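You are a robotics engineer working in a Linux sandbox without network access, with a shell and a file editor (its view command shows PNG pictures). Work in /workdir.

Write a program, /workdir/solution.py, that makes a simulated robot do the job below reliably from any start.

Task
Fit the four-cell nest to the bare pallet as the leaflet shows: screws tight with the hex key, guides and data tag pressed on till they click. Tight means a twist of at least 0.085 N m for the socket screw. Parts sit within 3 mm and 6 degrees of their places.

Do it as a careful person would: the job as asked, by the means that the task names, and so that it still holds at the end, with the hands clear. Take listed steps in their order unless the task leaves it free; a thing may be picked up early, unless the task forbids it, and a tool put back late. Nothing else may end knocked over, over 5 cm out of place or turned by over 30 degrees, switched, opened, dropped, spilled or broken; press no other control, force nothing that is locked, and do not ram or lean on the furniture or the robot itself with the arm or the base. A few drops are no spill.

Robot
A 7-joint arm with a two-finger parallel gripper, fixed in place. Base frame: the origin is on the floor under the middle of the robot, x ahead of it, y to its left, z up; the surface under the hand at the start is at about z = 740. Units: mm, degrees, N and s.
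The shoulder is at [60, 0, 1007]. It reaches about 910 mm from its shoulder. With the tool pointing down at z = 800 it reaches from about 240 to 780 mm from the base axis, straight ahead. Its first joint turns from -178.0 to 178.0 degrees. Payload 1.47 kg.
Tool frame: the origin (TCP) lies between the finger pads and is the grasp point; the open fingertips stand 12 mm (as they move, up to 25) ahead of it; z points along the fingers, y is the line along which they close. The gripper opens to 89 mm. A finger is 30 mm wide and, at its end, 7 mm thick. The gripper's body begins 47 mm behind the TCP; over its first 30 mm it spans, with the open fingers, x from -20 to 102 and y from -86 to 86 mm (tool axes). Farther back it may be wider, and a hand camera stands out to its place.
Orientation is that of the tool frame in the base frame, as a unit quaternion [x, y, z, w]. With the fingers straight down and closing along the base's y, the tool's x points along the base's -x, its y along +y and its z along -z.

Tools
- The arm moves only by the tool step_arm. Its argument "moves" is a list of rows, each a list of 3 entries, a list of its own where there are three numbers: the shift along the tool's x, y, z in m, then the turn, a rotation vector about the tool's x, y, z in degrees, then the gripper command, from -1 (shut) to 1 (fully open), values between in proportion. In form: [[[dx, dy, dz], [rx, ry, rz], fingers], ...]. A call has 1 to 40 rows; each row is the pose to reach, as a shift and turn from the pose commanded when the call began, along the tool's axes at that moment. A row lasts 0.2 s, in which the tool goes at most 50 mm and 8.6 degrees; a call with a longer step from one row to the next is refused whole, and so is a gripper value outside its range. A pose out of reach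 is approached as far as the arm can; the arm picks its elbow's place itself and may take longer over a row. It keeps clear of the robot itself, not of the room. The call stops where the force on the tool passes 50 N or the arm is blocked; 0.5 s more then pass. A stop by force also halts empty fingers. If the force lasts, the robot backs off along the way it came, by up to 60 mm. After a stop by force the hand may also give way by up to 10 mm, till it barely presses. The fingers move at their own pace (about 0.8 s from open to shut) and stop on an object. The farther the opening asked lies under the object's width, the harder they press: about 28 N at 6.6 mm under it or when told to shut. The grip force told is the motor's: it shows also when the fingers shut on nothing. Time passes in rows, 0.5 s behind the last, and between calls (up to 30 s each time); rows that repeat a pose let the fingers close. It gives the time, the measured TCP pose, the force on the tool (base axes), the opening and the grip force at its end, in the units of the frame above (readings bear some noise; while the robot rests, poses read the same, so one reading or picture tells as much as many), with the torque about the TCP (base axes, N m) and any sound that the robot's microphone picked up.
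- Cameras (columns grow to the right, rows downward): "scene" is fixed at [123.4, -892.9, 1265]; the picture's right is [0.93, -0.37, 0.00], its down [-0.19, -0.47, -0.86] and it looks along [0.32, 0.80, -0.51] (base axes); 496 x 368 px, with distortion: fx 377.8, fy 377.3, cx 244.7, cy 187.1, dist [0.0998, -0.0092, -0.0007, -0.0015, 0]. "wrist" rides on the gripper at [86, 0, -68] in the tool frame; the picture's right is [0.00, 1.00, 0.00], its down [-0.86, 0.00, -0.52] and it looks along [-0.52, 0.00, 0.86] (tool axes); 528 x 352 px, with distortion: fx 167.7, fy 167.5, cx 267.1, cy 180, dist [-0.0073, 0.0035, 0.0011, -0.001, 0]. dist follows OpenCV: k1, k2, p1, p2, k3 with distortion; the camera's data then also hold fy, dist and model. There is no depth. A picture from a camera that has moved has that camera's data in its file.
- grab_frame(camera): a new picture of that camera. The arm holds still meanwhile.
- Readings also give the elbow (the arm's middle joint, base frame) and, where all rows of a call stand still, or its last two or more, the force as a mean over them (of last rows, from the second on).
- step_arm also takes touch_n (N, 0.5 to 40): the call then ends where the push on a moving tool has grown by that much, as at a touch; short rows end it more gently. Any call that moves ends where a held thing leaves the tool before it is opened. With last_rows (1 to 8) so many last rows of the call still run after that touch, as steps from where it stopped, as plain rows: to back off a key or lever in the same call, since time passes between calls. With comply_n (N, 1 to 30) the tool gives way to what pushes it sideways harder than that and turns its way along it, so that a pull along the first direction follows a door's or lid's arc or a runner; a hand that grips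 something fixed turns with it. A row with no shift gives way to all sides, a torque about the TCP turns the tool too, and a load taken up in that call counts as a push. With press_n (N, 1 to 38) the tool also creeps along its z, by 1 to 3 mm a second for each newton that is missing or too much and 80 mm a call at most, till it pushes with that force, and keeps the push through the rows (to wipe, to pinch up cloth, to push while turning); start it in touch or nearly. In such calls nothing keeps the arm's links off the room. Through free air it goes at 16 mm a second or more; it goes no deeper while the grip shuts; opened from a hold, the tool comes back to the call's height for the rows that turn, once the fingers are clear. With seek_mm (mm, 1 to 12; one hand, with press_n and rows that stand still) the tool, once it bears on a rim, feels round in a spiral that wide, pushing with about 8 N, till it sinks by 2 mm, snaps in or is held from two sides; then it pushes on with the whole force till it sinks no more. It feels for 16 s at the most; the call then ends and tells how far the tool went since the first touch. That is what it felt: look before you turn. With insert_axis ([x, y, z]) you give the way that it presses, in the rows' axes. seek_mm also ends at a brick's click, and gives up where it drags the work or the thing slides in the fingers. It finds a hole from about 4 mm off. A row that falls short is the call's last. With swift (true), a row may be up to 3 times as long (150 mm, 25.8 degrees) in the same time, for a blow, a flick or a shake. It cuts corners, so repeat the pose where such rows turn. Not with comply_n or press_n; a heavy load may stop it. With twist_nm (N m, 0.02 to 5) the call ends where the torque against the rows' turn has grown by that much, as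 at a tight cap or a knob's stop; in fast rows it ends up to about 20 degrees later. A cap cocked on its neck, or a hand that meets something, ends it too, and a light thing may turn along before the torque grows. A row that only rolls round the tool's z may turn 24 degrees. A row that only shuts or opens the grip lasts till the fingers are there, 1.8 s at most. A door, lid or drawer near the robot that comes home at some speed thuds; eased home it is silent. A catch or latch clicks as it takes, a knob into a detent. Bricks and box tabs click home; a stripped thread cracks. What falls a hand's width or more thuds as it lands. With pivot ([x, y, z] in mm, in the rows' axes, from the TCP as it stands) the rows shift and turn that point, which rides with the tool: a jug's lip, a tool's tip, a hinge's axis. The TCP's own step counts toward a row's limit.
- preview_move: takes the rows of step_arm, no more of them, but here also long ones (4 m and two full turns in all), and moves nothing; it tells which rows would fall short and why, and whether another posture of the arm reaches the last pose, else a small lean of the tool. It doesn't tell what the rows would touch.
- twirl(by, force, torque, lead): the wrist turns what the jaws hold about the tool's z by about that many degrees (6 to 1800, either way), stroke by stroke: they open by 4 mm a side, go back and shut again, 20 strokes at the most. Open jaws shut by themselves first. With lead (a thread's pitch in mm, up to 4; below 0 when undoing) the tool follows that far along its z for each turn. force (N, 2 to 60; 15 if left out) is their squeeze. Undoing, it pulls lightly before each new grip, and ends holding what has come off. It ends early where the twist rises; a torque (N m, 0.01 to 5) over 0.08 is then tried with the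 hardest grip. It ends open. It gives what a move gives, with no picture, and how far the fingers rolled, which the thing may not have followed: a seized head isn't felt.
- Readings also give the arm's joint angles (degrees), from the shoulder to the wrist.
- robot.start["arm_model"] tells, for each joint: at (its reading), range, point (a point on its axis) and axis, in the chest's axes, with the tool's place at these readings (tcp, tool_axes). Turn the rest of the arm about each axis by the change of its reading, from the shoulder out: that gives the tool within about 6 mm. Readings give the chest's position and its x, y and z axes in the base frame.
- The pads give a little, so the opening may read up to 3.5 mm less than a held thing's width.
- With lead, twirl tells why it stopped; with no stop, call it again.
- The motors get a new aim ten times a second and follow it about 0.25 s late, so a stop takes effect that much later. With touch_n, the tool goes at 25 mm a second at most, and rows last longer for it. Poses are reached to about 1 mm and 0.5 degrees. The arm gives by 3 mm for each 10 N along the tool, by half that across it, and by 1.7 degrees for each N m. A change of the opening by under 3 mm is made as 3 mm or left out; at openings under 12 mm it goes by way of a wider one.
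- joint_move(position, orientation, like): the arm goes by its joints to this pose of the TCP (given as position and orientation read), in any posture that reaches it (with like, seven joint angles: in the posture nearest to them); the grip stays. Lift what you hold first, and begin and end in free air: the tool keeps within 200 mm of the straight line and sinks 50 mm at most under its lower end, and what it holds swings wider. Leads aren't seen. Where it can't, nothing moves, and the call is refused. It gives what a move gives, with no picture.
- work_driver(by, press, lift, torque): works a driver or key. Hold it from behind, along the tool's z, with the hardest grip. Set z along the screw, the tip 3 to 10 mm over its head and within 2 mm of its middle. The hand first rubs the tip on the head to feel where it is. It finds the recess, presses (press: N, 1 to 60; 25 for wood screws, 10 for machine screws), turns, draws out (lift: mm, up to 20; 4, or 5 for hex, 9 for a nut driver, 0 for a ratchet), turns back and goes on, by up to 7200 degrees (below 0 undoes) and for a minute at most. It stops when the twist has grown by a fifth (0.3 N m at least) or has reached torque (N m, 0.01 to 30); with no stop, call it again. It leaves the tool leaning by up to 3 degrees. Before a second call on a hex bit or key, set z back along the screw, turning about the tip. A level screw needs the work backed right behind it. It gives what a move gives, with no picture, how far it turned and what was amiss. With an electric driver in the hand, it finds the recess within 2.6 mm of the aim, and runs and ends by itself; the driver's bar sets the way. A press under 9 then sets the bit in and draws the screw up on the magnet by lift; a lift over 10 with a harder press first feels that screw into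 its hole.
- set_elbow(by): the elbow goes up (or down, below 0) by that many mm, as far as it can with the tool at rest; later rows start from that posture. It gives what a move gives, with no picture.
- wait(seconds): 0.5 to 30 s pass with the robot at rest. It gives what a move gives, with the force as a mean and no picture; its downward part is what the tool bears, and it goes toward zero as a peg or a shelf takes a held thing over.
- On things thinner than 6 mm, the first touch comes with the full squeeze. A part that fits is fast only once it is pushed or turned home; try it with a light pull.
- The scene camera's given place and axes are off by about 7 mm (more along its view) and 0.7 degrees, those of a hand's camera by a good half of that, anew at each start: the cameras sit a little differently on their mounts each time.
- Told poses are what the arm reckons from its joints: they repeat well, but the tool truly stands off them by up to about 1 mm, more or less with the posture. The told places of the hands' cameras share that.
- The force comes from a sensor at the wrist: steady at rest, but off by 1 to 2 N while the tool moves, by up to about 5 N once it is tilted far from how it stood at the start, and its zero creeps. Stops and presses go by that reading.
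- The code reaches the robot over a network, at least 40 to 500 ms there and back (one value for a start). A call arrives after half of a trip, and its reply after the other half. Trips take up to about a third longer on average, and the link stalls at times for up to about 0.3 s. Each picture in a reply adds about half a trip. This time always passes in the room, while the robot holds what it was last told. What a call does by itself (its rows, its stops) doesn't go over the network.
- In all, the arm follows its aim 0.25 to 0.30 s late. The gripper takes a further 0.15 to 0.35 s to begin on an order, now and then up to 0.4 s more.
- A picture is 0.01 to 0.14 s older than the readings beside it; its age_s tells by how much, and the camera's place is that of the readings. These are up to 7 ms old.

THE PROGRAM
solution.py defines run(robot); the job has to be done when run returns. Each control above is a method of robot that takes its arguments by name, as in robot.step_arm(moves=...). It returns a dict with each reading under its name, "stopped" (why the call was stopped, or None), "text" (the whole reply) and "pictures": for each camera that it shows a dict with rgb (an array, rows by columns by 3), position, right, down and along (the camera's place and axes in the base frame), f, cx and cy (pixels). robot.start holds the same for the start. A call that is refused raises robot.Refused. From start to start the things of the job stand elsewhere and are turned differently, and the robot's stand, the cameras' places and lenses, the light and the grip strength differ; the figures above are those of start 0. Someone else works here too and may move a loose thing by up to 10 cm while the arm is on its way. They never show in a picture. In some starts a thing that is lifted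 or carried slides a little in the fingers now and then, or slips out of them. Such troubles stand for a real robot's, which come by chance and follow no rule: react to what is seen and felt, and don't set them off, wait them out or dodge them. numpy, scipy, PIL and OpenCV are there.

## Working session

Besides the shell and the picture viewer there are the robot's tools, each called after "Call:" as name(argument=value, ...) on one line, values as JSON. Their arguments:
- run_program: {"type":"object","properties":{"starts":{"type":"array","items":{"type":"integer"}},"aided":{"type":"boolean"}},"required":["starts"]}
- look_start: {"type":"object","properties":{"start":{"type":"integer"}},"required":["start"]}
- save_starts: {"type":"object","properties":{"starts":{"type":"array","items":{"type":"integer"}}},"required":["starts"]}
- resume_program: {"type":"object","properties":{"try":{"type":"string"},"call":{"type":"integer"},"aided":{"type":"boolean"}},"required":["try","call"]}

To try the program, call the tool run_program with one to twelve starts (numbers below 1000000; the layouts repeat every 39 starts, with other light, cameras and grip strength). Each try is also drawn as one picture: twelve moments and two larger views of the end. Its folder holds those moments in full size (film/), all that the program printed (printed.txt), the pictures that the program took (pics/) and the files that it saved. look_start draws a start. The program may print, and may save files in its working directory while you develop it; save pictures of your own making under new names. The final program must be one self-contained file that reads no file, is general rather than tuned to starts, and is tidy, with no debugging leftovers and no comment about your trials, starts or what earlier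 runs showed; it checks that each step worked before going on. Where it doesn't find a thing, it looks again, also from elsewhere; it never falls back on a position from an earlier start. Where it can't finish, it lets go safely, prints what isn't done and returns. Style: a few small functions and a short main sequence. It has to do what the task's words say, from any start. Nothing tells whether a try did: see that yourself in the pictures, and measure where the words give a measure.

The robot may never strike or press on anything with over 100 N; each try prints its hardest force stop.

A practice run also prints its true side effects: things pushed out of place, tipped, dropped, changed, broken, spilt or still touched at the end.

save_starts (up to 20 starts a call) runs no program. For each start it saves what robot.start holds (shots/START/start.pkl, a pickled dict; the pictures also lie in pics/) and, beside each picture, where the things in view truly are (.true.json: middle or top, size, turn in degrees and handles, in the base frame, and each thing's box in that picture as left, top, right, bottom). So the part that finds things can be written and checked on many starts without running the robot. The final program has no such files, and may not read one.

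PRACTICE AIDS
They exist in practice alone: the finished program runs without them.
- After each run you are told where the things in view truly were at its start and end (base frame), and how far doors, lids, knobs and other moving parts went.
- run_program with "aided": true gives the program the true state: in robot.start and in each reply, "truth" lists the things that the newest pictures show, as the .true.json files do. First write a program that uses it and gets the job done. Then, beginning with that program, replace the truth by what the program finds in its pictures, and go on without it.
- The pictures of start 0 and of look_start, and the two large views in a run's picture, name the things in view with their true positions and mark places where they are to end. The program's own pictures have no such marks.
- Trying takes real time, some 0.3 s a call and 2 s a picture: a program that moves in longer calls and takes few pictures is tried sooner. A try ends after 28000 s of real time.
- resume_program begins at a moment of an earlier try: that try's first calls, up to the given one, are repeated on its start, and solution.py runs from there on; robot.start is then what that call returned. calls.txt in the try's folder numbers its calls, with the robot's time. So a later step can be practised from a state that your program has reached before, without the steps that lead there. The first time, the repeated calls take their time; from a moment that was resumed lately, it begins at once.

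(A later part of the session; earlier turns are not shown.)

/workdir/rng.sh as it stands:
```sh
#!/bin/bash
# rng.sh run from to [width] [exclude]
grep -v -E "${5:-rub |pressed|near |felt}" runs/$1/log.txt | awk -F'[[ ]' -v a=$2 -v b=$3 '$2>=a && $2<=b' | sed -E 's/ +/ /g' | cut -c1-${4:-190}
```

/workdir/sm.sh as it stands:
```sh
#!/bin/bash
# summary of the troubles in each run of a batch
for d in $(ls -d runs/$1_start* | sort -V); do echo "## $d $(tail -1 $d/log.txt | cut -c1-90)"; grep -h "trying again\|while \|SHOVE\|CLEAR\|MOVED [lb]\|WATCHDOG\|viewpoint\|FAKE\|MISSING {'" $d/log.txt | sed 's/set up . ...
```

Call:
run_program(starts=[133,134,135,136,139,142,144,145,149,153,156,160], aided=true)

```text
start 133: the program ran to its end; ended at 1371 s after 773 calls; force stops 0; side effects: none; picture: runs/044_start133/film.png
truly, at the start (base frame, mm): nest rail middle [515.0, 277.0, 751.0], turned 2.0 degrees; stop post middle [445.0, -367.0, 760.0], turned 122.0 degrees; stop post middle [297.0, -93.0, 756.0], turned 140.0 degrees; nest rail middle [394.0, 398.0, 751.0], turned -151.0 degrees; stop post middle [294.0, -222.0, 756.0], turned 70.0 degrees; stop post middle [364.0, -399.0, 748.0], turned -49.0 degrees; coding peg middle [338.0, -221.0, 759.0], turned 107.0 degrees; side guide middle [304.0, 222.0, 749.0], turned -108.0 degrees; socket screw middle [499.0, -455.0, 744.0], turned -93.0 degrees; socket screw middle [586.0, -276.0, 746.0], turned 31.0 degrees; side guide middle [314.0, -358.0, 749.0], turned 18.0 degrees; socket screw middle [300.0, -152.0, 744.0], turned -117.0 degrees; socket screw middle [304.0, -294.0, 744.0], turned -102.0 degrees; data tag middle [285.0, 134.0, 748.0], turned -156.0 degrees; hex key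 middle [522.0, -385.0, 796.0], turned 0.0 degrees; leaflet middle [743.0, -119.0, 873.0], turned -89.0 degrees
truly, at the end (base frame, mm): nest rail middle [537.0, 5.0, 781.0], turned -90.0 degrees; stop post middle [537.0, -66.0, 796.0], turned -167.0 degrees; stop post middle [447.0, -66.0, 796.0], turned -178.0 degrees; nest rail middle [447.0, 5.0, 781.0], turned 90.0 degrees; stop post middle [537.0, 76.0, 796.0], turned 67.0 degrees; stop post middle [448.0, 75.0, 796.0], turned -145.0 degrees; coding peg middle [452.0, -175.0, 777.0], turned 125.0 degrees; side guide middle [579.0, 5.0, 790.0], turned 90.0 degrees; side guide middle [406.0, 5.0, 790.0], turned -90.0 degrees; socket screw middle [447.0, -103.0, 781.0], turned 89.0 degrees; data tag middle [492.0, 185.0, 778.0], turned 144.0 degrees; hex key middle [521.0, -384.0, 796.0], turned 0.0 degrees; leaflet middle [743.0, -119.0, 873.0], turned -89.0 degrees; bare pallet middle [492.0, 5.0, 761.0], turned -90.0 degrees; prismatic cell middle [532.0, -708.0, 793.0], turned -90.0 degrees

start 134: the program ran to its end; ended at 3121 s after 1708 calls; force stops 0; side effects: pa screw2 is still touched; picture: runs/044_start134/film.png
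truly, at the start (base frame, mm): nest rail middle [456.0, 337.0, 751.0], turned 169.0 degrees; stop post middle [296.0, -199.0, 756.0], turned 173.0 degrees; stop post middle [308.0, -267.0, 756.0], turned -56.0 degrees; nest rail middle [545.0, 210.0, 751.0], turned 17.0 degrees; stop post middle [311.0, -538.0, 756.0], turned 80.0 degrees; stop post middle [437.0, -458.0, 758.0], turned -51.0 degrees; coding peg middle [641.0, -504.0, 759.0], turned 117.0 degrees; side guide middle [305.0, -24.0, 760.0], turned -117.0 degrees; socket screw middle [372.0, -354.0, 744.0], turned 176.0 degrees; socket screw middle [303.0, -438.0, 744.0], turned -111.0 degrees; side guide middle [266.0, -368.0, 749.0], turned 20.0 degrees; socket screw middle [582.0, -418.0, 746.0], turned 41.0 degrees; socket screw middle [305.0, -493.0, 744.0], turned 161.0 degrees; data tag middle [327.0, -107.0, 748.0], turned -43.0 degrees; hex key middle [522.0, -485.0, 796.0], turned 0.0 degrees; bare pallet middle [492.0, -95.0, 761.0], turned -90.0 degrees
truly, at the end (base frame, mm): nest rail middle [537.0, -95.0, 781.0], turned 90.0 degrees; stop post middle [296.0, -199.0, 756.0], turned 173.0 degrees; stop post middle [308.0, -267.0, 756.0], turned -56.0 degrees; nest rail middle [447.0, -95.0, 781.0], turned -90.0 degrees; stop post middle [311.0, -538.0, 756.0], turned 80.0 degrees; stop post middle [437.0, -458.0, 758.0], turned -51.0 degrees; coding peg middle [641.0, -504.0, 759.0], turned 117.0 degrees; side guide middle [305.0, -24.0, 760.0], turned -117.0 degrees; socket screw middle [447.0, -203.0, 786.0], turned -90.0 degrees; side guide middle [266.0, -368.0, 749.0], turned 20.0 degrees; socket screw middle [446.0, -207.0, 860.0], turned 165.0 degrees; socket screw middle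 [537.0, -203.0, 786.0], turned -105.0 degrees; data tag middle [327.0, -107.0, 748.0], turned -43.0 degrees; bare pallet middle [492.0, -95.0, 761.0], turned -90.0 degrees; hex key middle [522.0, -485.0, 796.0], turned 0.0 degrees; leaflet middle [777.0, -177.0, 873.0], turned -78.0 degrees

start 135: the program ran to its end; ended at 1952 s after 1147 calls; force stops 0; side effects: none; picture: runs/044_start135/film.png
truly, at the start (base frame, mm): nest rail middle [174.0, 590.0, 751.0], turned 36.0 degrees; stop post middle [578.0, 35.0, 760.0], turned 143.0 degrees; stop post middle [559.0, 197.0, 760.0], turned -117.0 degrees; nest rail middle [78.0, 642.0, 751.0], turned 30.0 degrees; stop post middle [468.0, 91.0, 756.0], turned -43.0 degrees; stop post middle [814.0, 315.0, 756.0], turned -1.0 degrees; coding peg middle [675.0, 409.0, 759.0], turned 43.0 degrees; side guide middle [424.0, 44.0, 749.0], turned -100.0 degrees; socket screw middle [696.0, 25.0, 744.0], turned -166.0 degrees; socket screw middle [358.0, 118.0, 744.0], turned -160.0 degrees; side guide middle [505.0, 7.0, 749.0], turned 28.0 degrees; socket screw middle [604.0, -25.0, 744.0], turned -108.0 degrees; socket screw middle [529.0, 61.0, 744.0], turned 68.0 degrees; data tag middle [72.0, 441.0, 748.0], turned 12.0 degrees; hex key middle [677.0, 132.0, 796.0], turned 45.0 degrees; bare pallet middle [380.0, 387.0, 761.0], turned -45.0 degrees
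truly, at the end (base frame, mm): nest rail middle [348.0, 355.0, 781.0], turned -45.0 degrees; stop post middle [362.0, 469.0, 796.0], turned -112.0 degrees; stop post middle [398.0, 305.0, 796.0], turned -103.0 degrees; nest rail middle [412.0, 418.0, 781.0], turned -45.0 degrees; stop post middle [462.0, 369.0, 796.0], turned 15.0 degrees; stop post middle [298.0, 405.0, 796.0], turned -1.0 degrees; coding peg middle [479.0, 231.0, 777.0], turned -37.0 degrees; side guide middle [441.0, 448.0, 790.0], turned 135.0 degrees; socket screw middle [488.0, 342.0, 781.0], turned 94.0 degrees; side guide middle [319.0, 326.0, 790.0], turned -45.0 degrees; data tag middle [253.0, 514.0, 778.0], turned 7.0 degrees; hex key middle [675.0, 132.0, 796.0], turned 45.0 degrees; bare pallet middle [380.0, 387.0, 761.0], turned -45.0 degrees; prismatic cell middle [912.0, -89.0, 793.0], turned -45.0 degrees; bridge busbar middle [829.0, -182.0, 750.0], turned -49.0 degrees

start 136: the program ran to its end; ended at 1686 s after 743 calls; force stops 0; side effects: none; picture: runs/044_start136/film.png
truly, at the start (base frame, mm): nest rail middle [551.0, 416.0, 751.0], turned 173.0 degrees; stop post middle [327.0, -59.0, 756.0], turned -111.0 degrees; stop post middle [395.0, -269.0, 756.0], turned 71.0 degrees; nest rail middle [492.0, 534.0, 751.0], turned -30.0 degrees; stop post middle [338.0, -287.0, 756.0], turned 58.0 degrees; stop post middle [652.0, -144.0, 756.0], turned -99.0 degrees; coding peg middle [357.0, -139.0, 759.0], turned -155.0 degrees; side guide middle [488.0, -145.0, 760.0], turned -1.0 degrees; socket screw middle [359.0, -90.0, 744.0], turned -95.0 degrees; socket screw middle [549.0, -182.0, 760.0], turned -40.0 degrees; side guide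 middle [340.0, -202.0, 749.0], turned -179.0 degrees; socket screw middle [539.0, -361.0, 744.0], turned 14.0 degrees; socket screw middle [399.0, -159.0, 744.0], turned 170.0 degrees; data tag middle [367.0, -3.0, 748.0], turned 57.0 degrees; bare pallet middle [542.0, 105.0, 761.0], turned -90.0 degrees
truly, at the end (base frame, mm): nest rail middle [587.0, 105.0, 781.0], turned 90.0 degrees; stop post middle [497.0, 34.0, 796.0], turned -136.0 degrees; stop post middle [587.0, 177.0, 796.0], turned 71.0 degrees; nest rail middle [497.0, 105.0, 781.0], turned -90.0 degrees; stop post middle [474.0, -127.0, 748.0], turned -107.0 degrees; stop post middle [587.0, 34.0, 796.0], turned -72.0 degrees; coding peg middle [357.0, -139.0, 759.0], turned -155.0 degrees; side guide middle [628.0, 105.0, 790.0], turned 90.0 degrees; socket screw middle [497.0, -3.0, 781.0], turned 35.0 degrees; side guide middle [455.0, 105.0, 790.0], turned 90.0 degrees; socket screw middle [497.0, 213.0, 781.0], turned 137.0 degrees; socket screw middle [587.0, 213.0, 781.0], turned -59.0 degrees; data tag middle [367.0, -3.0, 748.0], turned 57.0 degrees; bare pallet middle [542.0, 105.0, 761.0], turned -90.0 degrees; leaflet middle [848.0, 92.0, 873.0], turned -88.0 degrees; steel parts dish middle [877.0, 505.0, 761.0], turned -90.0 degrees

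start 139: the program ran to its end; ended at 662 s after 321 calls; force stops 0; side effects: none; picture: runs/044_start139/film.png
truly, at the start (base frame, mm): nest rail middle [623.0, 290.0, 751.0], turned 5.0 degrees; stop post middle [293.0, -312.0, 756.0], turned 121.0 degrees; stop post middle [325.0, -95.0, 756.0], turned 88.0 degrees; nest rail middle [391.0, 355.0, 751.0], turned -177.0 degrees; stop post middle [311.0, -455.0, 756.0], turned -88.0 degrees; stop post middle [389.0, -261.0, 760.0], turned 145.0 degrees; coding peg middle [331.0, -252.0, 759.0], turned -6.0 degrees; side guide middle [325.0, 29.0, 749.0], turned 97.0 degrees; socket screw middle [463.0, -476.0, 744.0], turned -57.0 degrees; socket screw middle [333.0, -394.0, 744.0], turned -68.0 degrees; side guide middle [315.0, -154.0, 749.0], turned 166.0 degrees; socket screw middle [583.0, -284.0, 746.0], turned -15.0 degrees; socket screw middle [387.0, -371.0, 748.0], turned -94.0 degrees; data tag middle [284.0, 232.0, 748.0], turned 172.0 degrees; hex key middle [522.0, -385.0, 796.0], turned 0.0 degrees; bare pallet middle [492.0, 5.0, 761.0], turned -90.0 degrees
truly, at the end (base frame, mm): nest rail middle [656.0, 46.0, 754.0], turned 91.0 degrees; stop post middle [293.0, -312.0, 756.0], turned 121.0 degrees; stop post middle [325.0, -95.0, 756.0], turned 88.0 degrees; nest rail middle [537.0, 5.0, 781.0], turned 90.0 degrees; stop post middle [311.0, -455.0, 756.0], turned -88.0 degrees; stop post middle [389.0, -261.0, 760.0], turned 145.0 degrees; coding peg middle [331.0, -252.0, 759.0], turned -6.0 degrees; side guide middle [325.0, 29.0, 749.0], turned 97.0 degrees; socket screw middle [463.0, -476.0, 744.0], turned -57.0 degrees; socket screw middle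 [333.0, -394.0, 744.0], turned -68.0 degrees; side guide middle [315.0, -154.0, 749.0], turned 166.0 degrees; socket screw middle [387.0, -371.0, 748.0], turned -94.0 degrees; data tag middle [284.0, 232.0, 748.0], turned 172.0 degrees; leaflet middle [783.0, -63.0, 873.0], turned -103.0 degrees; bare pallet middle [492.0, 5.0, 761.0], turned -90.0 degrees; hex key middle [522.0, -385.0, 796.0], turned 0.0 degrees

start 142: the program ran to its end; ended at 2389 s after 1021 calls; force stops 0; side effects: none; picture: runs/044_start142/film.png
truly, at the start (base frame, mm): nest rail middle [457.0, 269.0, 751.0], turned 5.0 degrees; stop post middle [629.0, -219.0, 756.0], turned -13.0 degrees; stop post middle [245.0, -194.0, 756.0], turned 84.0 degrees; nest rail middle [480.0, 406.0, 751.0], turned -19.0 degrees; stop post middle [253.0, -343.0, 756.0], turned -52.0 degrees; stop post middle [496.0, -257.0, 760.0], turned -15.0 degrees; coding peg middle [660.0, -285.0, 759.0], turned 167.0 degrees; side guide middle [264.0, 270.0, 749.0], turned 92.0 degrees; socket screw middle [377.0, -499.0, 744.0], turned -62.0 degrees; socket screw middle [267.0, -393.0, 744.0], turned 160.0 degrees; side guide middle [260.0, -100.0, 749.0], turned 136.0 degrees; socket screw middle [300.0, -459.0, 744.0], turned -159.0 degrees; socket screw middle [595.0, -48.0, 744.0], turned -42.0 degrees; data tag middle [248.0, 101.0, 748.0], turned 173.0 degrees; bare pallet middle [442.0, 5.0, 761.0], turned -90.0 degrees; hex key middle [472.0, -385.0, 796.0], turned 0.0 degrees
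truly, at the end (base frame, mm): nest rail middle [397.0, 5.0, 781.0], turned -90.0 degrees; stop post middle [629.0, -219.0, 756.0], turned -13.0 degrees; stop post middle [257.0, -296.0, 756.0], turned 41.0 degrees; nest rail middle [487.0, 5.0, 781.0], turned -90.0 degrees; stop post middle [253.0, -343.0, 756.0], turned -52.0 degrees; stop post middle [496.0, -257.0, 760.0], turned -15.0 degrees; coding peg middle [660.0, -285.0, 759.0], turned 167.0 degrees; side guide middle [264.0, 268.0, 749.0], turned 91.0 degrees; socket screw middle [397.0, 113.0, 781.0], turned 149.0 degrees; socket screw middle [487.0, 113.0, 781.0], turned 124.0 degrees; side guide middle [260.0, -100.0, 749.0], turned 136.0 degrees; socket screw middle [397.0, -103.0, 781.0], turned 59.0 degrees; socket screw middle [487.0, -103.0, 781.0], turned 85.0 degrees; data tag middle [248.0, 101.0, 748.0], turned 173.0 degrees; bare pallet middle [442.0, 5.0, 761.0], turned -90.0 degrees; hex key middle [471.0, -384.0, 796.0], turned 0.0 degrees

start 144: the program ran to its end; ended at 1951 s after 1116 calls; force stops 0; side effects: none; picture: runs/044_start144/film.png
truly, at the start (base frame, mm): nest rail middle [700.0, -69.0, 751.0], turned -47.0 degrees; stop post middle [191.0, -357.0, 756.0], turned -1.0 degrees; stop post middle [240.0, -593.0, 756.0], turned 123.0 degrees; nest rail middle [606.0, -145.0, 751.0], turned 132.0 degrees; stop post middle [197.0, -559.0, 760.0], turned -36.0 degrees; stop post middle [57.0, -446.0, 756.0], turned -65.0 degrees; coding peg middle [74.0, -487.0, 759.0], turned -66.0 degrees; side guide middle [320.0, -175.0, 749.0], turned 43.0 degrees; socket screw middle [144.0, -398.0, 744.0], turned 124.0 degrees; socket screw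 middle [99.0, -704.0, 746.0], turned -139.0 degrees; side guide middle [389.0, -120.0, 749.0], turned -62.0 degrees; socket screw middle [77.0, -372.0, 744.0], turned 105.0 degrees; socket screw middle [120.0, -769.0, 744.0], turned -125.0 degrees; data tag middle [235.0, -302.0, 748.0], turned -101.0 degrees; bare pallet middle [387.0, -380.0, 761.0], turned -135.0 degrees
truly, at the end (base frame, mm): nest rail middle [418.0, -412.0, 781.0], turned -135.0 degrees; stop post middle [469.0, -362.0, 796.0], turned 23.0 degrees; stop post middle [305.0, -398.0, 796.0], turned 108.0 degrees; nest rail middle [355.0, -348.0, 781.0], turned 45.0 degrees; stop post middle [405.0, -298.0, 796.0], turned -19.0 degrees; stop post middle [368.0, -462.0, 796.0], turned -64.0 degrees; coding peg middle [231.0, -479.0, 777.0], turned -40.0 degrees; side guide middle [326.0, -319.0, 790.0], turned 45.0 degrees; socket screw middle [279.0, -424.0, 781.0], turned 40.0 degrees; side guide middle [448.0, -441.0, 790.0], turned 45.0 degrees; data tag middle [514.0, -253.0, 778.0], turned -113.0 degrees; hex key middle [132.0, -676.0, 796.0], turned -45.0 degrees; leaflet middle [536.0, -645.0, 873.0], turned -125.0 degrees; bare pallet middle [387.0, -380.0, 761.0], turned -135.0 degrees

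start 145: the program ran to its end; ended at 1717 s after 1013 calls; force stops 0; side effects: none; picture: runs/044_start145/film.png
truly, at the start (base frame, mm): nest rail middle [509.0, 421.0, 751.0], turned 1.0 degrees; stop post middle [393.0, -68.0, 756.0], turned 34.0 degrees; stop post middle [749.0, -137.0, 756.0], turned -32.0 degrees; nest rail middle [553.0, 498.0, 751.0], turned -166.0 degrees; stop post middle [432.0, -96.0, 756.0], turned 122.0 degrees; stop post middle [723.0, -248.0, 756.0], turned -95.0 degrees; coding peg middle [675.0, -359.0, 750.0], turned 178.0 degrees; side guide middle [427.0, -260.0, 749.0], turned 94.0 degrees; socket screw middle [412.0, 57.0, 744.0], turned 168.0 degrees; socket screw middle [408.0, -179.0, 744.0], turned -114.0 degrees; side guide middle [409.0, 244.0, 749.0], turned 86.0 degrees; socket screw middle [387.0, -328.0, 744.0], turned 131.0 degrees; socket screw middle [767.0, -171.0, 744.0], turned -108.0 degrees; data tag middle [423.0, 360.0, 748.0], turned 26.0 degrees; hex key middle [622.0, -285.0, 796.0], turned 0.0 degrees; bare pallet middle [592.0, 105.0, 761.0], turned -90.0 degrees
truly, at the end (base frame, mm): nest rail middle [547.0, 105.0, 781.0], turned -90.0 degrees; stop post middle [547.0, 34.0, 796.0], turned 86.0 degrees; stop post middle [637.0, 176.0, 796.0], turned -12.0 degrees; nest rail middle [637.0, 105.0, 781.0], turned 90.0 degrees; stop post middle [637.0, 34.0, 796.0], turned 101.0 degrees; stop post middle [547.0, 176.0, 796.0], turned -55.0 degrees; coding peg middle [552.0, -75.0, 777.0], turned 111.0 degrees; side guide middle [679.0, 105.0, 790.0], turned -90.0 degrees; side guide middle [506.0, 105.0, 790.0], turned 90.0 degrees; data tag middle [592.0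, 285.0, 778.0], turned -19.0 degrees; hex key middle [621.0, -284.0, 796.0], turned 0.0 degrees; bare pallet middle [592.0, 105.0, 761.0], turned -90.0 degrees; leaflet middle [875.0, 141.0, 873.0], turned -83.0 degrees; prismatic cell middle [632.0, -608.0, 793.0], turned -90.0 degrees

start 149: the program ran to its end; ended at 1420 s after 813 calls; force stops 0; side effects: none; picture: runs/044_start149/film.png
truly, at the start (base frame, mm): nest rail middle [491.0, 548.0, 751.0], turned 179.0 degrees; stop post middle [321.0, 148.0, 756.0], turned 9.0 degrees; stop post middle [413.0, -322.0, 760.0], turned -110.0 degrees; nest rail middle [477.0, 424.0, 751.0], turned 9.0 degrees; stop post middle [345.0, -154.0, 756.0], turned -107.0 degrees; stop post middle [651.0, -56.0, 756.0], turned -40.0 degrees; coding peg middle [284.0, -91.0, 759.0], turned -56.0 degrees; side guide middle [296.0, -173.0, 749.0], turned -59.0 degrees; socket screw middle [484.0, -385.0, 744.0], turned -144.0 degrees; socket screw middle [398.0, -394.0, 744.0], turned -121.0 degrees; side guide middle [314.0, -15.0, 749.0], turned 68.0 degrees; socket screw middle [291.0, -303.0, 744.0], turned 179.0 degrees; socket screw middle [343.0, -238.0, 744.0], turned -121.0 degrees; data tag middle [288.0, 313.0, 748.0], turned -176.0 degrees; bare pallet middle [492.0, 105.0, 761.0], turned -90.0 degrees
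truly, at the end (base frame, mm): nest rail middle [447.0, 105.0, 781.0], turned 90.0 degrees; stop post middle [447.0, 176.0, 796.0], turned -177.0 degrees; stop post middle [537.0, 176.0, 796.0], turned -109.0 degrees; nest rail middle [537.0, 105.0, 781.0], turned -90.0 degrees; stop post middle [447.0, 34.0, 796.0], turned -104.0 degrees; stop post middle [538.0, 34.0, 796.0], turned -59.0 degrees; coding peg middle [452.0, -75.0, 777.0], turned -88.0 degrees; side guide middle [579.0, 105.0, 790.0], turned -90.0 degrees; socket screw middle [447.0, 213.0, 781.0], turned -91.0 degrees; socket screw middle [537.0, 213.0, 781.0], turned 77.0 degrees; side guide middle [406.0, 105.0, 790.0], turned 90.0 degrees; socket screw middle [537.0, -3.0, 781.0], turned -30.0 degrees; socket screw middle [447.0, -3.0, 781.0], turned 102.0 degrees; data tag middle [492.0, 285.0, 778.0], turned -174.0 degrees; bare pallet middle [492.0, 105.0, 761.0], turned -90.0 degrees; leaflet middle [801.0, -8.0, 873.0], turned -94.0 degrees

start 153: the program ran to its end; ended at 1643 s after 908 calls; force stops 0; side effects: none; picture: runs/044_start153/film.png
truly, at the start (base frame, mm): nest rail middle [209.0, 629.0, 751.0], turned 46.0 degrees; stop post middle [414.0, 129.0, 756.0], turned -106.0 degrees; stop post middle [453.0, 98.0, 756.0], turned -65.0 degrees; nest rail middle [21.0, 590.0, 751.0], turned -161.0 degrees; stop post middle [554.0, 41.0, 756.0], turned 122.0 degrees; stop post middle [663.0, 353.0, 756.0], turned -93.0 degrees; coding peg middle [627.0, 14.0, 759.0], turned -19.0 degrees; side guide middle [328.0, 120.0, 749.0], turned -48.0 degrees; socket screw middle [475.0, 13.0, 744.0], turned -148.0 degrees; socket screw middle [387.0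, 67.0, 744.0], turned 146.0 degrees; side guide middle [321.0, 211.0, 749.0], turned 129.0 degrees; socket screw middle [493.0, 56.0, 744.0], turned -133.0 degrees; socket screw middle [565.0, -43.0, 744.0], turned 160.0 degrees; data tag middle [110.0, 509.0, 748.0], turned 50.0 degrees; hex key middle [677.0, 132.0, 796.0], turned 45.0 degrees; bare pallet middle [380.0, 387.0, 761.0], turned -45.0 degrees
truly, at the end (base frame, mm): nest rail middle [348.0, 355.0, 781.0], turned -45.0 degrees; stop post middle [462.0, 368.0, 796.0], turned -108.0 degrees; stop post middle [398.0, 305.0, 796.0], turned -147.0 degrees; nest rail middle [412.0, 419.0, 781.0], turned 135.0 degrees; stop post middle [298.0, 406.0, 796.0], turned 102.0 degrees; stop post middle [361.0, 469.0, 796.0], turned -36.0 degrees; coding peg middle [478.0, 231.0, 777.0], turned -12.0 degrees; side guide middle [441.0, 448.0, 790.0], turned 135.0 degrees; socket screw middle [424.0, 279.0, 781.0], turned 77.0 degrees; side guide middle [319.0, 326.0, 790.0], turned -45.0 degrees; socket screw middle [488.0, 342.0, 781.0], turned 1.0 degrees; data tag middle [253.0, 514.0, 778.0], turned 45.0 degrees; hex key middle [678.0, 132.0, 796.0], turned 45.0 degrees; bare pallet middle [380.0, 387.0, 761.0], turned -45.0 degrees; prismatic cell middle [912.0, -89.0, 793.0], turned -45.0 degrees; bridge busbar middle [829.0, -182.0, 750.0], turned -49.0 degrees

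start 156: the program ran to its end; ended at 3432 s after 1849 calls; force stops 0; side effects: pa screw1 is still touched; picture: runs/044_start156/film.png
truly, at the start (base frame, mm): nest rail middle [519.0, 174.0, 751.0], turned 4.0 degrees; stop post middle [311.0, -234.0, 756.0], turned 119.0 degrees; stop post middle [311.0, -291.0, 756.0], turned -89.0 degrees; nest rail middle [512.0, 317.0, 751.0], turned -4.0 degrees; stop post middle [657.0, -139.0, 756.0], turned 44.0 degrees; stop post middle [456.0, -456.0, 760.0], turned -85.0 degrees; coding peg middle [340.0, -381.0, 759.0], turned -109.0 degrees; side guide middle [317.0, 158.0, 749.0], turned -61.0 degrees; socket screw middle [729.0, -316.0, 744.0], turned 1.0 degrees; socket screw middle [492.0, -517.0, 748.0], turned -168.0 degrees; side guide middle [310.0, -96.0, 749.0], turned 179.0 degrees; socket screw middle [314.0, -510.0, 744.0], turned -126.0 degrees; socket screw middle [312.0, -330.0, 744.0], turned 171.0 degrees; data tag middle [321.0, 8.0, 748.0], turned 53.0 degrees; hex key middle [522.0, -485.0, 796.0], turned 0.0 degrees; bare pallet middle [492.0, -95.0, 761.0], turned -90.0 degrees
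truly, at the end (base frame, mm): nest rail middle [447.0, -95.0, 781.0], turned -90.0 degrees; stop post middle [311.0, -234.0, 756.0], turned 119.0 degrees; stop post middle [311.0, -291.0, 756.0], turned -89.0 degrees; nest rail middle [537.0, -95.0, 781.0], turned -91.0 degrees; stop post middle [657.0, -139.0, 756.0], turned 44.0 degrees; stop post middle [456.0, -456.0, 760.0], turned -85.0 degrees; coding peg middle [340.0, -381.0, 759.0], turned -109.0 degrees; side guide middle [317.0, 158.0, 749.0], turned -61.0 degrees; socket screw middle [447.0, -203.0, 786.0], turned -135.0 degrees; socket screw middle [447.0, -203.0, 862.0], turned -75.0 degrees; side guide middle [310.0, -96.0, 749.0], turned 179.0 degrees; socket screw middle [537.0, -203.0, 786.0], turned -88.0 degrees; socket screw middle [537.0, 13.0, 786.0], turned 92.0 degrees; data tag middle [321.0, 8.0, 748.0], turned 53.0 degrees; bare pallet middle [492.0, -95.0, 761.0], turned -90.0 degrees; hex key middle [522.0, -485.0, 796.0], turned 0.0 degrees

start 160: the program ran to its end; ended at 2084 s after 1035 calls; force stops 0; side effects: pa stop0 on the floor; picture: runs/044_start160/film.png
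truly, at the start (base frame, mm): nest rail middle [106.0, 660.0, 751.0], turned 46.0 degrees; stop post middle [396.0, 172.0, 756.0], turned 43.0 degrees; stop post middle [389.0, 212.0, 756.0], turned -145.0 degrees; nest rail middle [37.0, 747.0, 751.0], turned 27.0 degrees; stop post middle [432.0, 114.0, 756.0], turned -80.0 degrees; stop post middle [470.0, 87.0, 756.0], turned 43.0 degrees; coding peg middle [711.0, 198.0, 759.0], turned 126.0 degrees; side guide middle [142.0, 460.0, 749.0], turned 0.0 degrees; socket screw middle [455.0, 140.0, 744.0], turned -138.0 degrees; socket screw middle [459.0, 240.0, 746.0], turned 59.0 degrees; side guide middle [299.0, 273.0, 749.0], turned 71.0 degrees; socket screw middle [551.0, 192.0, 748.0], turned 43.0 degrees; socket screw middle [754.0, 379.0, 744.0], turned -67.0 degrees; data tag middle [52.0, 501.0, 748.0], turned 146.0 degrees; bare pallet middle [344.0, 493.0, 761.0], turned -45.0 degrees
truly, at the end (base frame, mm): nest rail middle [376.0, 525.0, 781.0], turned -45.0 degrees; stop post middle [326.0, 575.0, 796.0], turned -84.0 degrees; nest rail middle [312.0, 461.0, 781.0], turned -45.0 degrees; stop post middle [370.0, 413.0, 800.0], turned -59.0 degrees; stop post middle [427.0, 475.0, 796.0], turned 41.0 degrees; coding peg middle [711.0, 198.0, 759.0], turned 126.0 degrees; side guide middle [406.0, 554.0, 790.0], turned 135.0 degrees; socket screw middle [300.0, 601.0, 781.0], turned -13.0 degrees; socket screw middle [389.0, 385.0, 781.0], turned 146.0 degrees; side guide middle [283.0, 432.0, 790.0], turned 135.0 degrees; socket screw middle [236.0, 537.0, 781.0], turned 38.0 degrees; data tag middle [52.0, 501.0, 748.0], turned 146.0 degrees; bare pallet middle [344.0, 493.0, 761.0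], turned -45.0 degrees; leaflet middle [512.0, 777.0, 873.0], turned -47.0 degrees
```

```bash
cd /workdir && sed -i 's/FAKE/LET FALL/' sm.sh && ./sm.sh 044 26
```

```text
## runs/044_start133 [772 1369s] the nest is fitted
## runs/044_start134 [1703 3120s] WATCHDOG
  [90 182s] LET FALL rail [447. -96. 842.] tilt 0
  [90 182s] it slipped out of the fingers
  [200 396s] LET FALL screw [ 431. -219.  866.] tilt -38
  [200 396s] it slipped out of the fingers
  [210 418s] CLEAR screw [323.  90. -23.]
  [257 524s] LET FALL screw [ 434. -215.  917.] tilt 23
  [257 524s] it slipped out of the fingers
  [282 567s] LET FALL screw [ 427. -226.  857.] tilt 16
  [282 567s] it slipped out of the fingers
  [304 616s] LET FALL screw [ 447. -227.  865.] tilt -45
  [304 616s] it slipped out of the fingers
  [380 744s] the screw does not go in
      x12
  [1095 2026s] it slipped out of the fingers
  [1096 2027s] another viewpoint is needed: the arm stopped: the held thing left the tool; the commanded pose is
  [1188 2194s] the screw does not go in
      x9
  [1703 3120s] WATCHDOG
## runs/044_start135 [1146 1950s] the nest is fitted
  [112 182s] LET FALL screw [488. 319. 866.] tilt 38
  [112 182s] it slipped out of the fingers
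  [161 259s] LET FALL screw [620. -27. 870.] tilt 18
  [161 259s] it slipped out of the fingers
  [230 364s] CLEAR side guide [ 358. -179.  -20.]
  [424 736s] the key has shifted in the fingers
      x4
  [735 1302s] LET FALL side guide [531. 242. 836.] tilt -9
  [735 1302s] it slipped out of the fingers
      x3
  [855 1483s] the side guide seems to have moved
  [963 1648s] LET FALL stop post [414. 426. 902.] tilt 0
  [963 1648s] it slipped out of the fingers
  [1069 1820s] LET FALL coding peg [639. 366. 838.] tilt -21
  [1069 1820s] it slipped out of the fingers
## runs/044_start136 [743 1686s] WATCHDOG
  [81 142s] LET FALL rail [496. 110. 843.] tilt -15
  [81 142s] it slipped out of the fingers
  [608 1150s] LET FALL stop post [ 452. -148.  842.] tilt 0
  [608 1150s] it slipped out of the fingers
  [646 1206s] there is no way to take the stop post
      x25
  [743 1686s] WATCHDOG
## runs/044_start139 [321 662s] WATCHDOG
  [50 94s] LET FALL rail [538.   6. 842.] tilt 0
  [50 94s] it slipped out of the fingers
  [80 151s] the rail does not go in
  [110 195s] LET FALL rail [570.  55. 883.] tilt 1
  [110 195s] it slipped out of the fingers
  [150 256s] the rail is not properly between the fingers
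  [160 271s] the rail seems to have moved
  [171 286s] it is no longer where it was seen
  [212 360s] CLEAR screw [289.  91. -23.]
  [233 400s] LET FALL screw [624. 117. 848.] tilt -7
  [233 400s] it slipped out of the fingers
  [244 415s] there is no way to take the rail
      x20
  [321 662s] WATCHDOG
## runs/044_start142 [1021 2389s] WATCHDOG
  [283 469s] the key has shifted in the fingers
      x2
  [522 949s] it slipped out of the fingers
  [534 963s] CLEAR side guide [ 105. -182.  -21.]
  [540 972s] CLEAR side guide [ 104. -182.  -21.]
  [546 1002s] CLEAR stop post [ 198. -197.  -14.]
  [571 1043s] CLEAR side guide [ 104. -182.  -21.]
      x2
  [583 1083s] there is no way to take the side guide
  [590 1093s] CLEAR side guide [ 104. -182.  -21.]
      x2
  [602 1131s] there is no way to take the side guide
  [609 1142s] CLEAR side guide [ 104. -182.  -21.]
      x2
  [621 1182s] there is no way to take the side guide
  [628 1194s] CLEAR side guide [ 104. -182.  -21.]
      x2
  [640 1235s] there is no way to take the side guide
  [647 1246s] CLEAR side guide [ 104. -182.  -21.]
      x2
  [659 1288s] there is no way to take the side guide
  [666 1299s] CLEAR side guide [ 104. -182.  -21.]
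      x2
  [678 1339s] there is no way to take the side guide
  [685 1350s] CLEAR side guide [ 104. -182.  -21.]
      x2
## runs/044_start144 [1115 1949s] the nest is fitted
  [85 147s] LET FALL rail [ 468. -294.  866.] tilt 0
  [85 147s] it slipped out of the fingers
  [114 194s] LET FALL rail [ 354. -348.  842.] tilt 0
  [114 194s] it slipped out of the fingers
  [196 324s] LET FALL screw [ 261. -429.  842.] tilt -30
  [196 324s] it slipped out of the fingers
  [291 484s] CLEAR hex key [390.  30.  26.]
  [467 848s] the key has shifted in the fingers
      x3
  [699 1286s] LET FALL side guide [ 322. -179.  860.] tilt 23
  [699 1286s] it slipped out of the fingers
  [727 1331s] LET FALL side guide [ 392. -354.  859.] tilt -16
  [727 1331s] it slipped out of the fingers
      x3
## runs/044_start145 [1012 1715s] the nest is fitted
  [46 88s] LET FALL rail [550. 364. 818.] tilt 0
  [46 88s] it slipped out of the fingers
  [115 196s] the rail is not properly between the fingers
  [166 274s] LET FALL screw [466. 102. 827.] tilt -16
  [166 274s] it slipped out of the fingers
  [254 409s] LET FALL screw [ 496. -113.  852.] tilt 14
  [254 409s] it slipped out of the fingers
  [306 486s] LET FALL screw [691. -38. 844.] tilt -19
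  [306 486s] it slipped out of the fingers
  [411 682s] the key has shifted in the fingers
      x2
  [650 1161s] it slipped out of the fingers
  [860 1490s] LET FALL stop post [707. -72. 869.] tilt -7
  [860 1490s] it slipped out of the fingers
## runs/044_start149 [812 1418s] the nest is fitted
  [50 95s] LET FALL rail [536. 104. 842.] tilt 0
  [50 95s] it slipped out of the fingers
  [110 180s] LET FALL screw [456. -96. 859.] tilt 17
  [110 180s] it slipped out of the fingers
  [670 1200s] LET FALL stop post [378. 160. 847.] tilt 14
  [670 1200s] it slipped out of the fingers
## runs/044_start153 [907 1641s] the nest is fitted
  [178 312s] LET FALL screw [424. 256. 866.] tilt -38
  [178 312s] it slipped out of the fingers
  [471 936s] LET FALL side guide [278. 488. 873.] tilt 7
  [471 936s] it slipped out of the fingers
  [485 958s] the side guide seems to have moved
  [502 988s] LET FALL side guide [356. 460. 854.] tilt -47
  [502 988s] it slipped out of the fingers
  [650 1233s] LET FALL stop post [462. 368. 864.] tilt 0
  [650 1233s] it slipped out of the fingers
  [677 1277s] LET FALL stop post [463. 367. 864.] tilt 0
  [677 1277s] it slipped out of the fingers
## runs/044_start156 [1849 3432s] WATCHDOG
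  [77 162s] LET FALL rail [475. -49. 880.] tilt 1
  [77 162s] it slipped out of the fingers
  [209 417s] LET FALL screw [ 432. -217.  864.] tilt 30
  [209 417s] it slipped out of the fingers
  [226 448s] it is no longer where it was seen
  [322 633s] the screw does not go in
      x8
  [787 1490s] LET FALL screw [ 554. -216.  871.] tilt 8
  [787 1490s] it slipped out of the fingers
  [862 1623s] the screw does not go in
      x8
  [1435 2660s] LET FALL screw [ 511. -291.  932.] tilt -64
  [1435 2660s] it slipped out of the fingers
  [1534 2848s] the screw does not go in
      x4
  [1795 3320s] LET FALL screw [ 548. -137.  869.] tilt -9
  [1795 3320s] it slipped out of the fingers
  [1848 3430s] the screw does not go in
  [1849 3432s] WATCHDOG
## runs/044_start160 [1035 2084s] WATCHDOG
  [54 97s] LET FALL rail [376. 525. 892.] tilt 0
  [54 97s] it slipped out of the fingers
      x2
  [254 388s] SHOVE screw [359. -66. -22.] [ -2. -75.   0.] True 0 0
  [317 502s] it slipped out of the fingers
  [336 539s] the hex key is not properly between the fingers
      x8
  [599 1021s] the key has shifted in the fingers
  [905 1617s] LET FALL stop post [365. 520. 902.] tilt 1
  [905 1617s] it slipped out of the fingers
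  [954 1703s] LET FALL stop post [362. 410. 863.] tilt 0
  [954 1703s] it slipped out of the fingers
      x2
  [982 1747s] CLEAR stop post [-67.  41.  30.]
  [990 1777s] there is no way to take the stop post
      x12
  [1035 2084s] WATCHDOG
```

```bash
cd /workdir && ./rng.sh 044_start142 500 600 220 | head -70; ./rng.sh 044_start136 600 660 220 | head -30
```

```text
[502 918s] key tip in tool [ -0.1 0.1 109.4]
[502 918s] hold hex key true-est [0.92 1.12 2.07] tilt 0 0.3 yaw 0.0 -0.3 ('in tool', array([ 0.9, -1.1, -2.1]))
[505 926s] MOVED hex key [472.0, -385.0, 829.0] 0.0 -> [473.0, -385.0, 796.0] 0.0 0
[510 930s] DONE hex key true-est [-0.5 1.76 0.46] tilt 2 0.0 yaw 0.0 -0.0 
[510 930s] === advance side guide [ 0. 85. 20.]
[515 939s] take side guide [-266. -179. -21.] m0.82 cost 4.1 w 64 79 tilts -52 38 to [ 0. 85. 20.] view 91
[522 949s] step_arm {} [273.8, 270.0, 811.0] F [1.0, 1.0, -0.3] w 53.3 ['stopped in row 3: the held thing left the tool']
[522 949s] trying again: it slipped out of the fingers
[522 949s] LOOK FOR {'side guide': 1} view 92
[528 955s] still missing {}
[534 963s] CLEAR side guide [ 105. -182. -21.]
[540 972s] CLEAR side guide [ 104. -182. -21.]
[546 1002s] CLEAR stop post [ 198. -197. -14.]
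[550 1009s] take stop post [ 198. -197. -14.] m0.78 cost 0.5 w 16 31 tilts 22 22 to [ 300. -185. -14.] view 103
[559 1025s] width 16.0
[571 1043s] CLEAR side guide [ 104. -182. -21.]
[577 1053s] CLEAR side guide [ 104. -182. -21.]
[583 1083s] trying again: there is no way to take the side guide
[590 1093s] CLEAR side guide [ 104. -182. -21.]
[596 1102s] CLEAR side guide [ 104. -182. -21.]
[602 1143s] width 16.0
[608 1150s] LET FALL stop post [ 452. -148. 842.] tilt 0
[608 1150s] trying again: it slipped out of the fingers
[608 1150s] LOOK FOR {'stop post': 1} view 111
[614 1156s] still missing {}
[618 1164s] take stop post [ 164. -215. -14.] m0.86 cost 1.5 w 16 31 tilts 22 22 to [ 71. -45. 26.] view 116
[626 1180s] width 16.0
[630 1183s] hold stop post true-est [ 0.72 -0.05 -0.23] tilt 0 0.3 yaw -136.0 -44.8 ('in tool', array([ 0.6, -0.5, -0. ]))
[630 1183s] inhand fit 117 [-2.3 0.6 1.1] [ 0.6 -0.8 0.2] 0.74 tilt 23
[638 1194s] DONE stop post true-est [0.82 0.31 0.06] tilt 0 0.0 yaw -136.0 -90.0 
[638 1194s] === advance stop post [-71. -45. 26.]
[646 1206s] trying again: there is no way to take the stop post
[650 1224s] trying again: there is no way to take the stop post
[654 1241s] trying again: there is no way to take the stop post
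[658 1261s] trying again: there is no way to take the stop post
```

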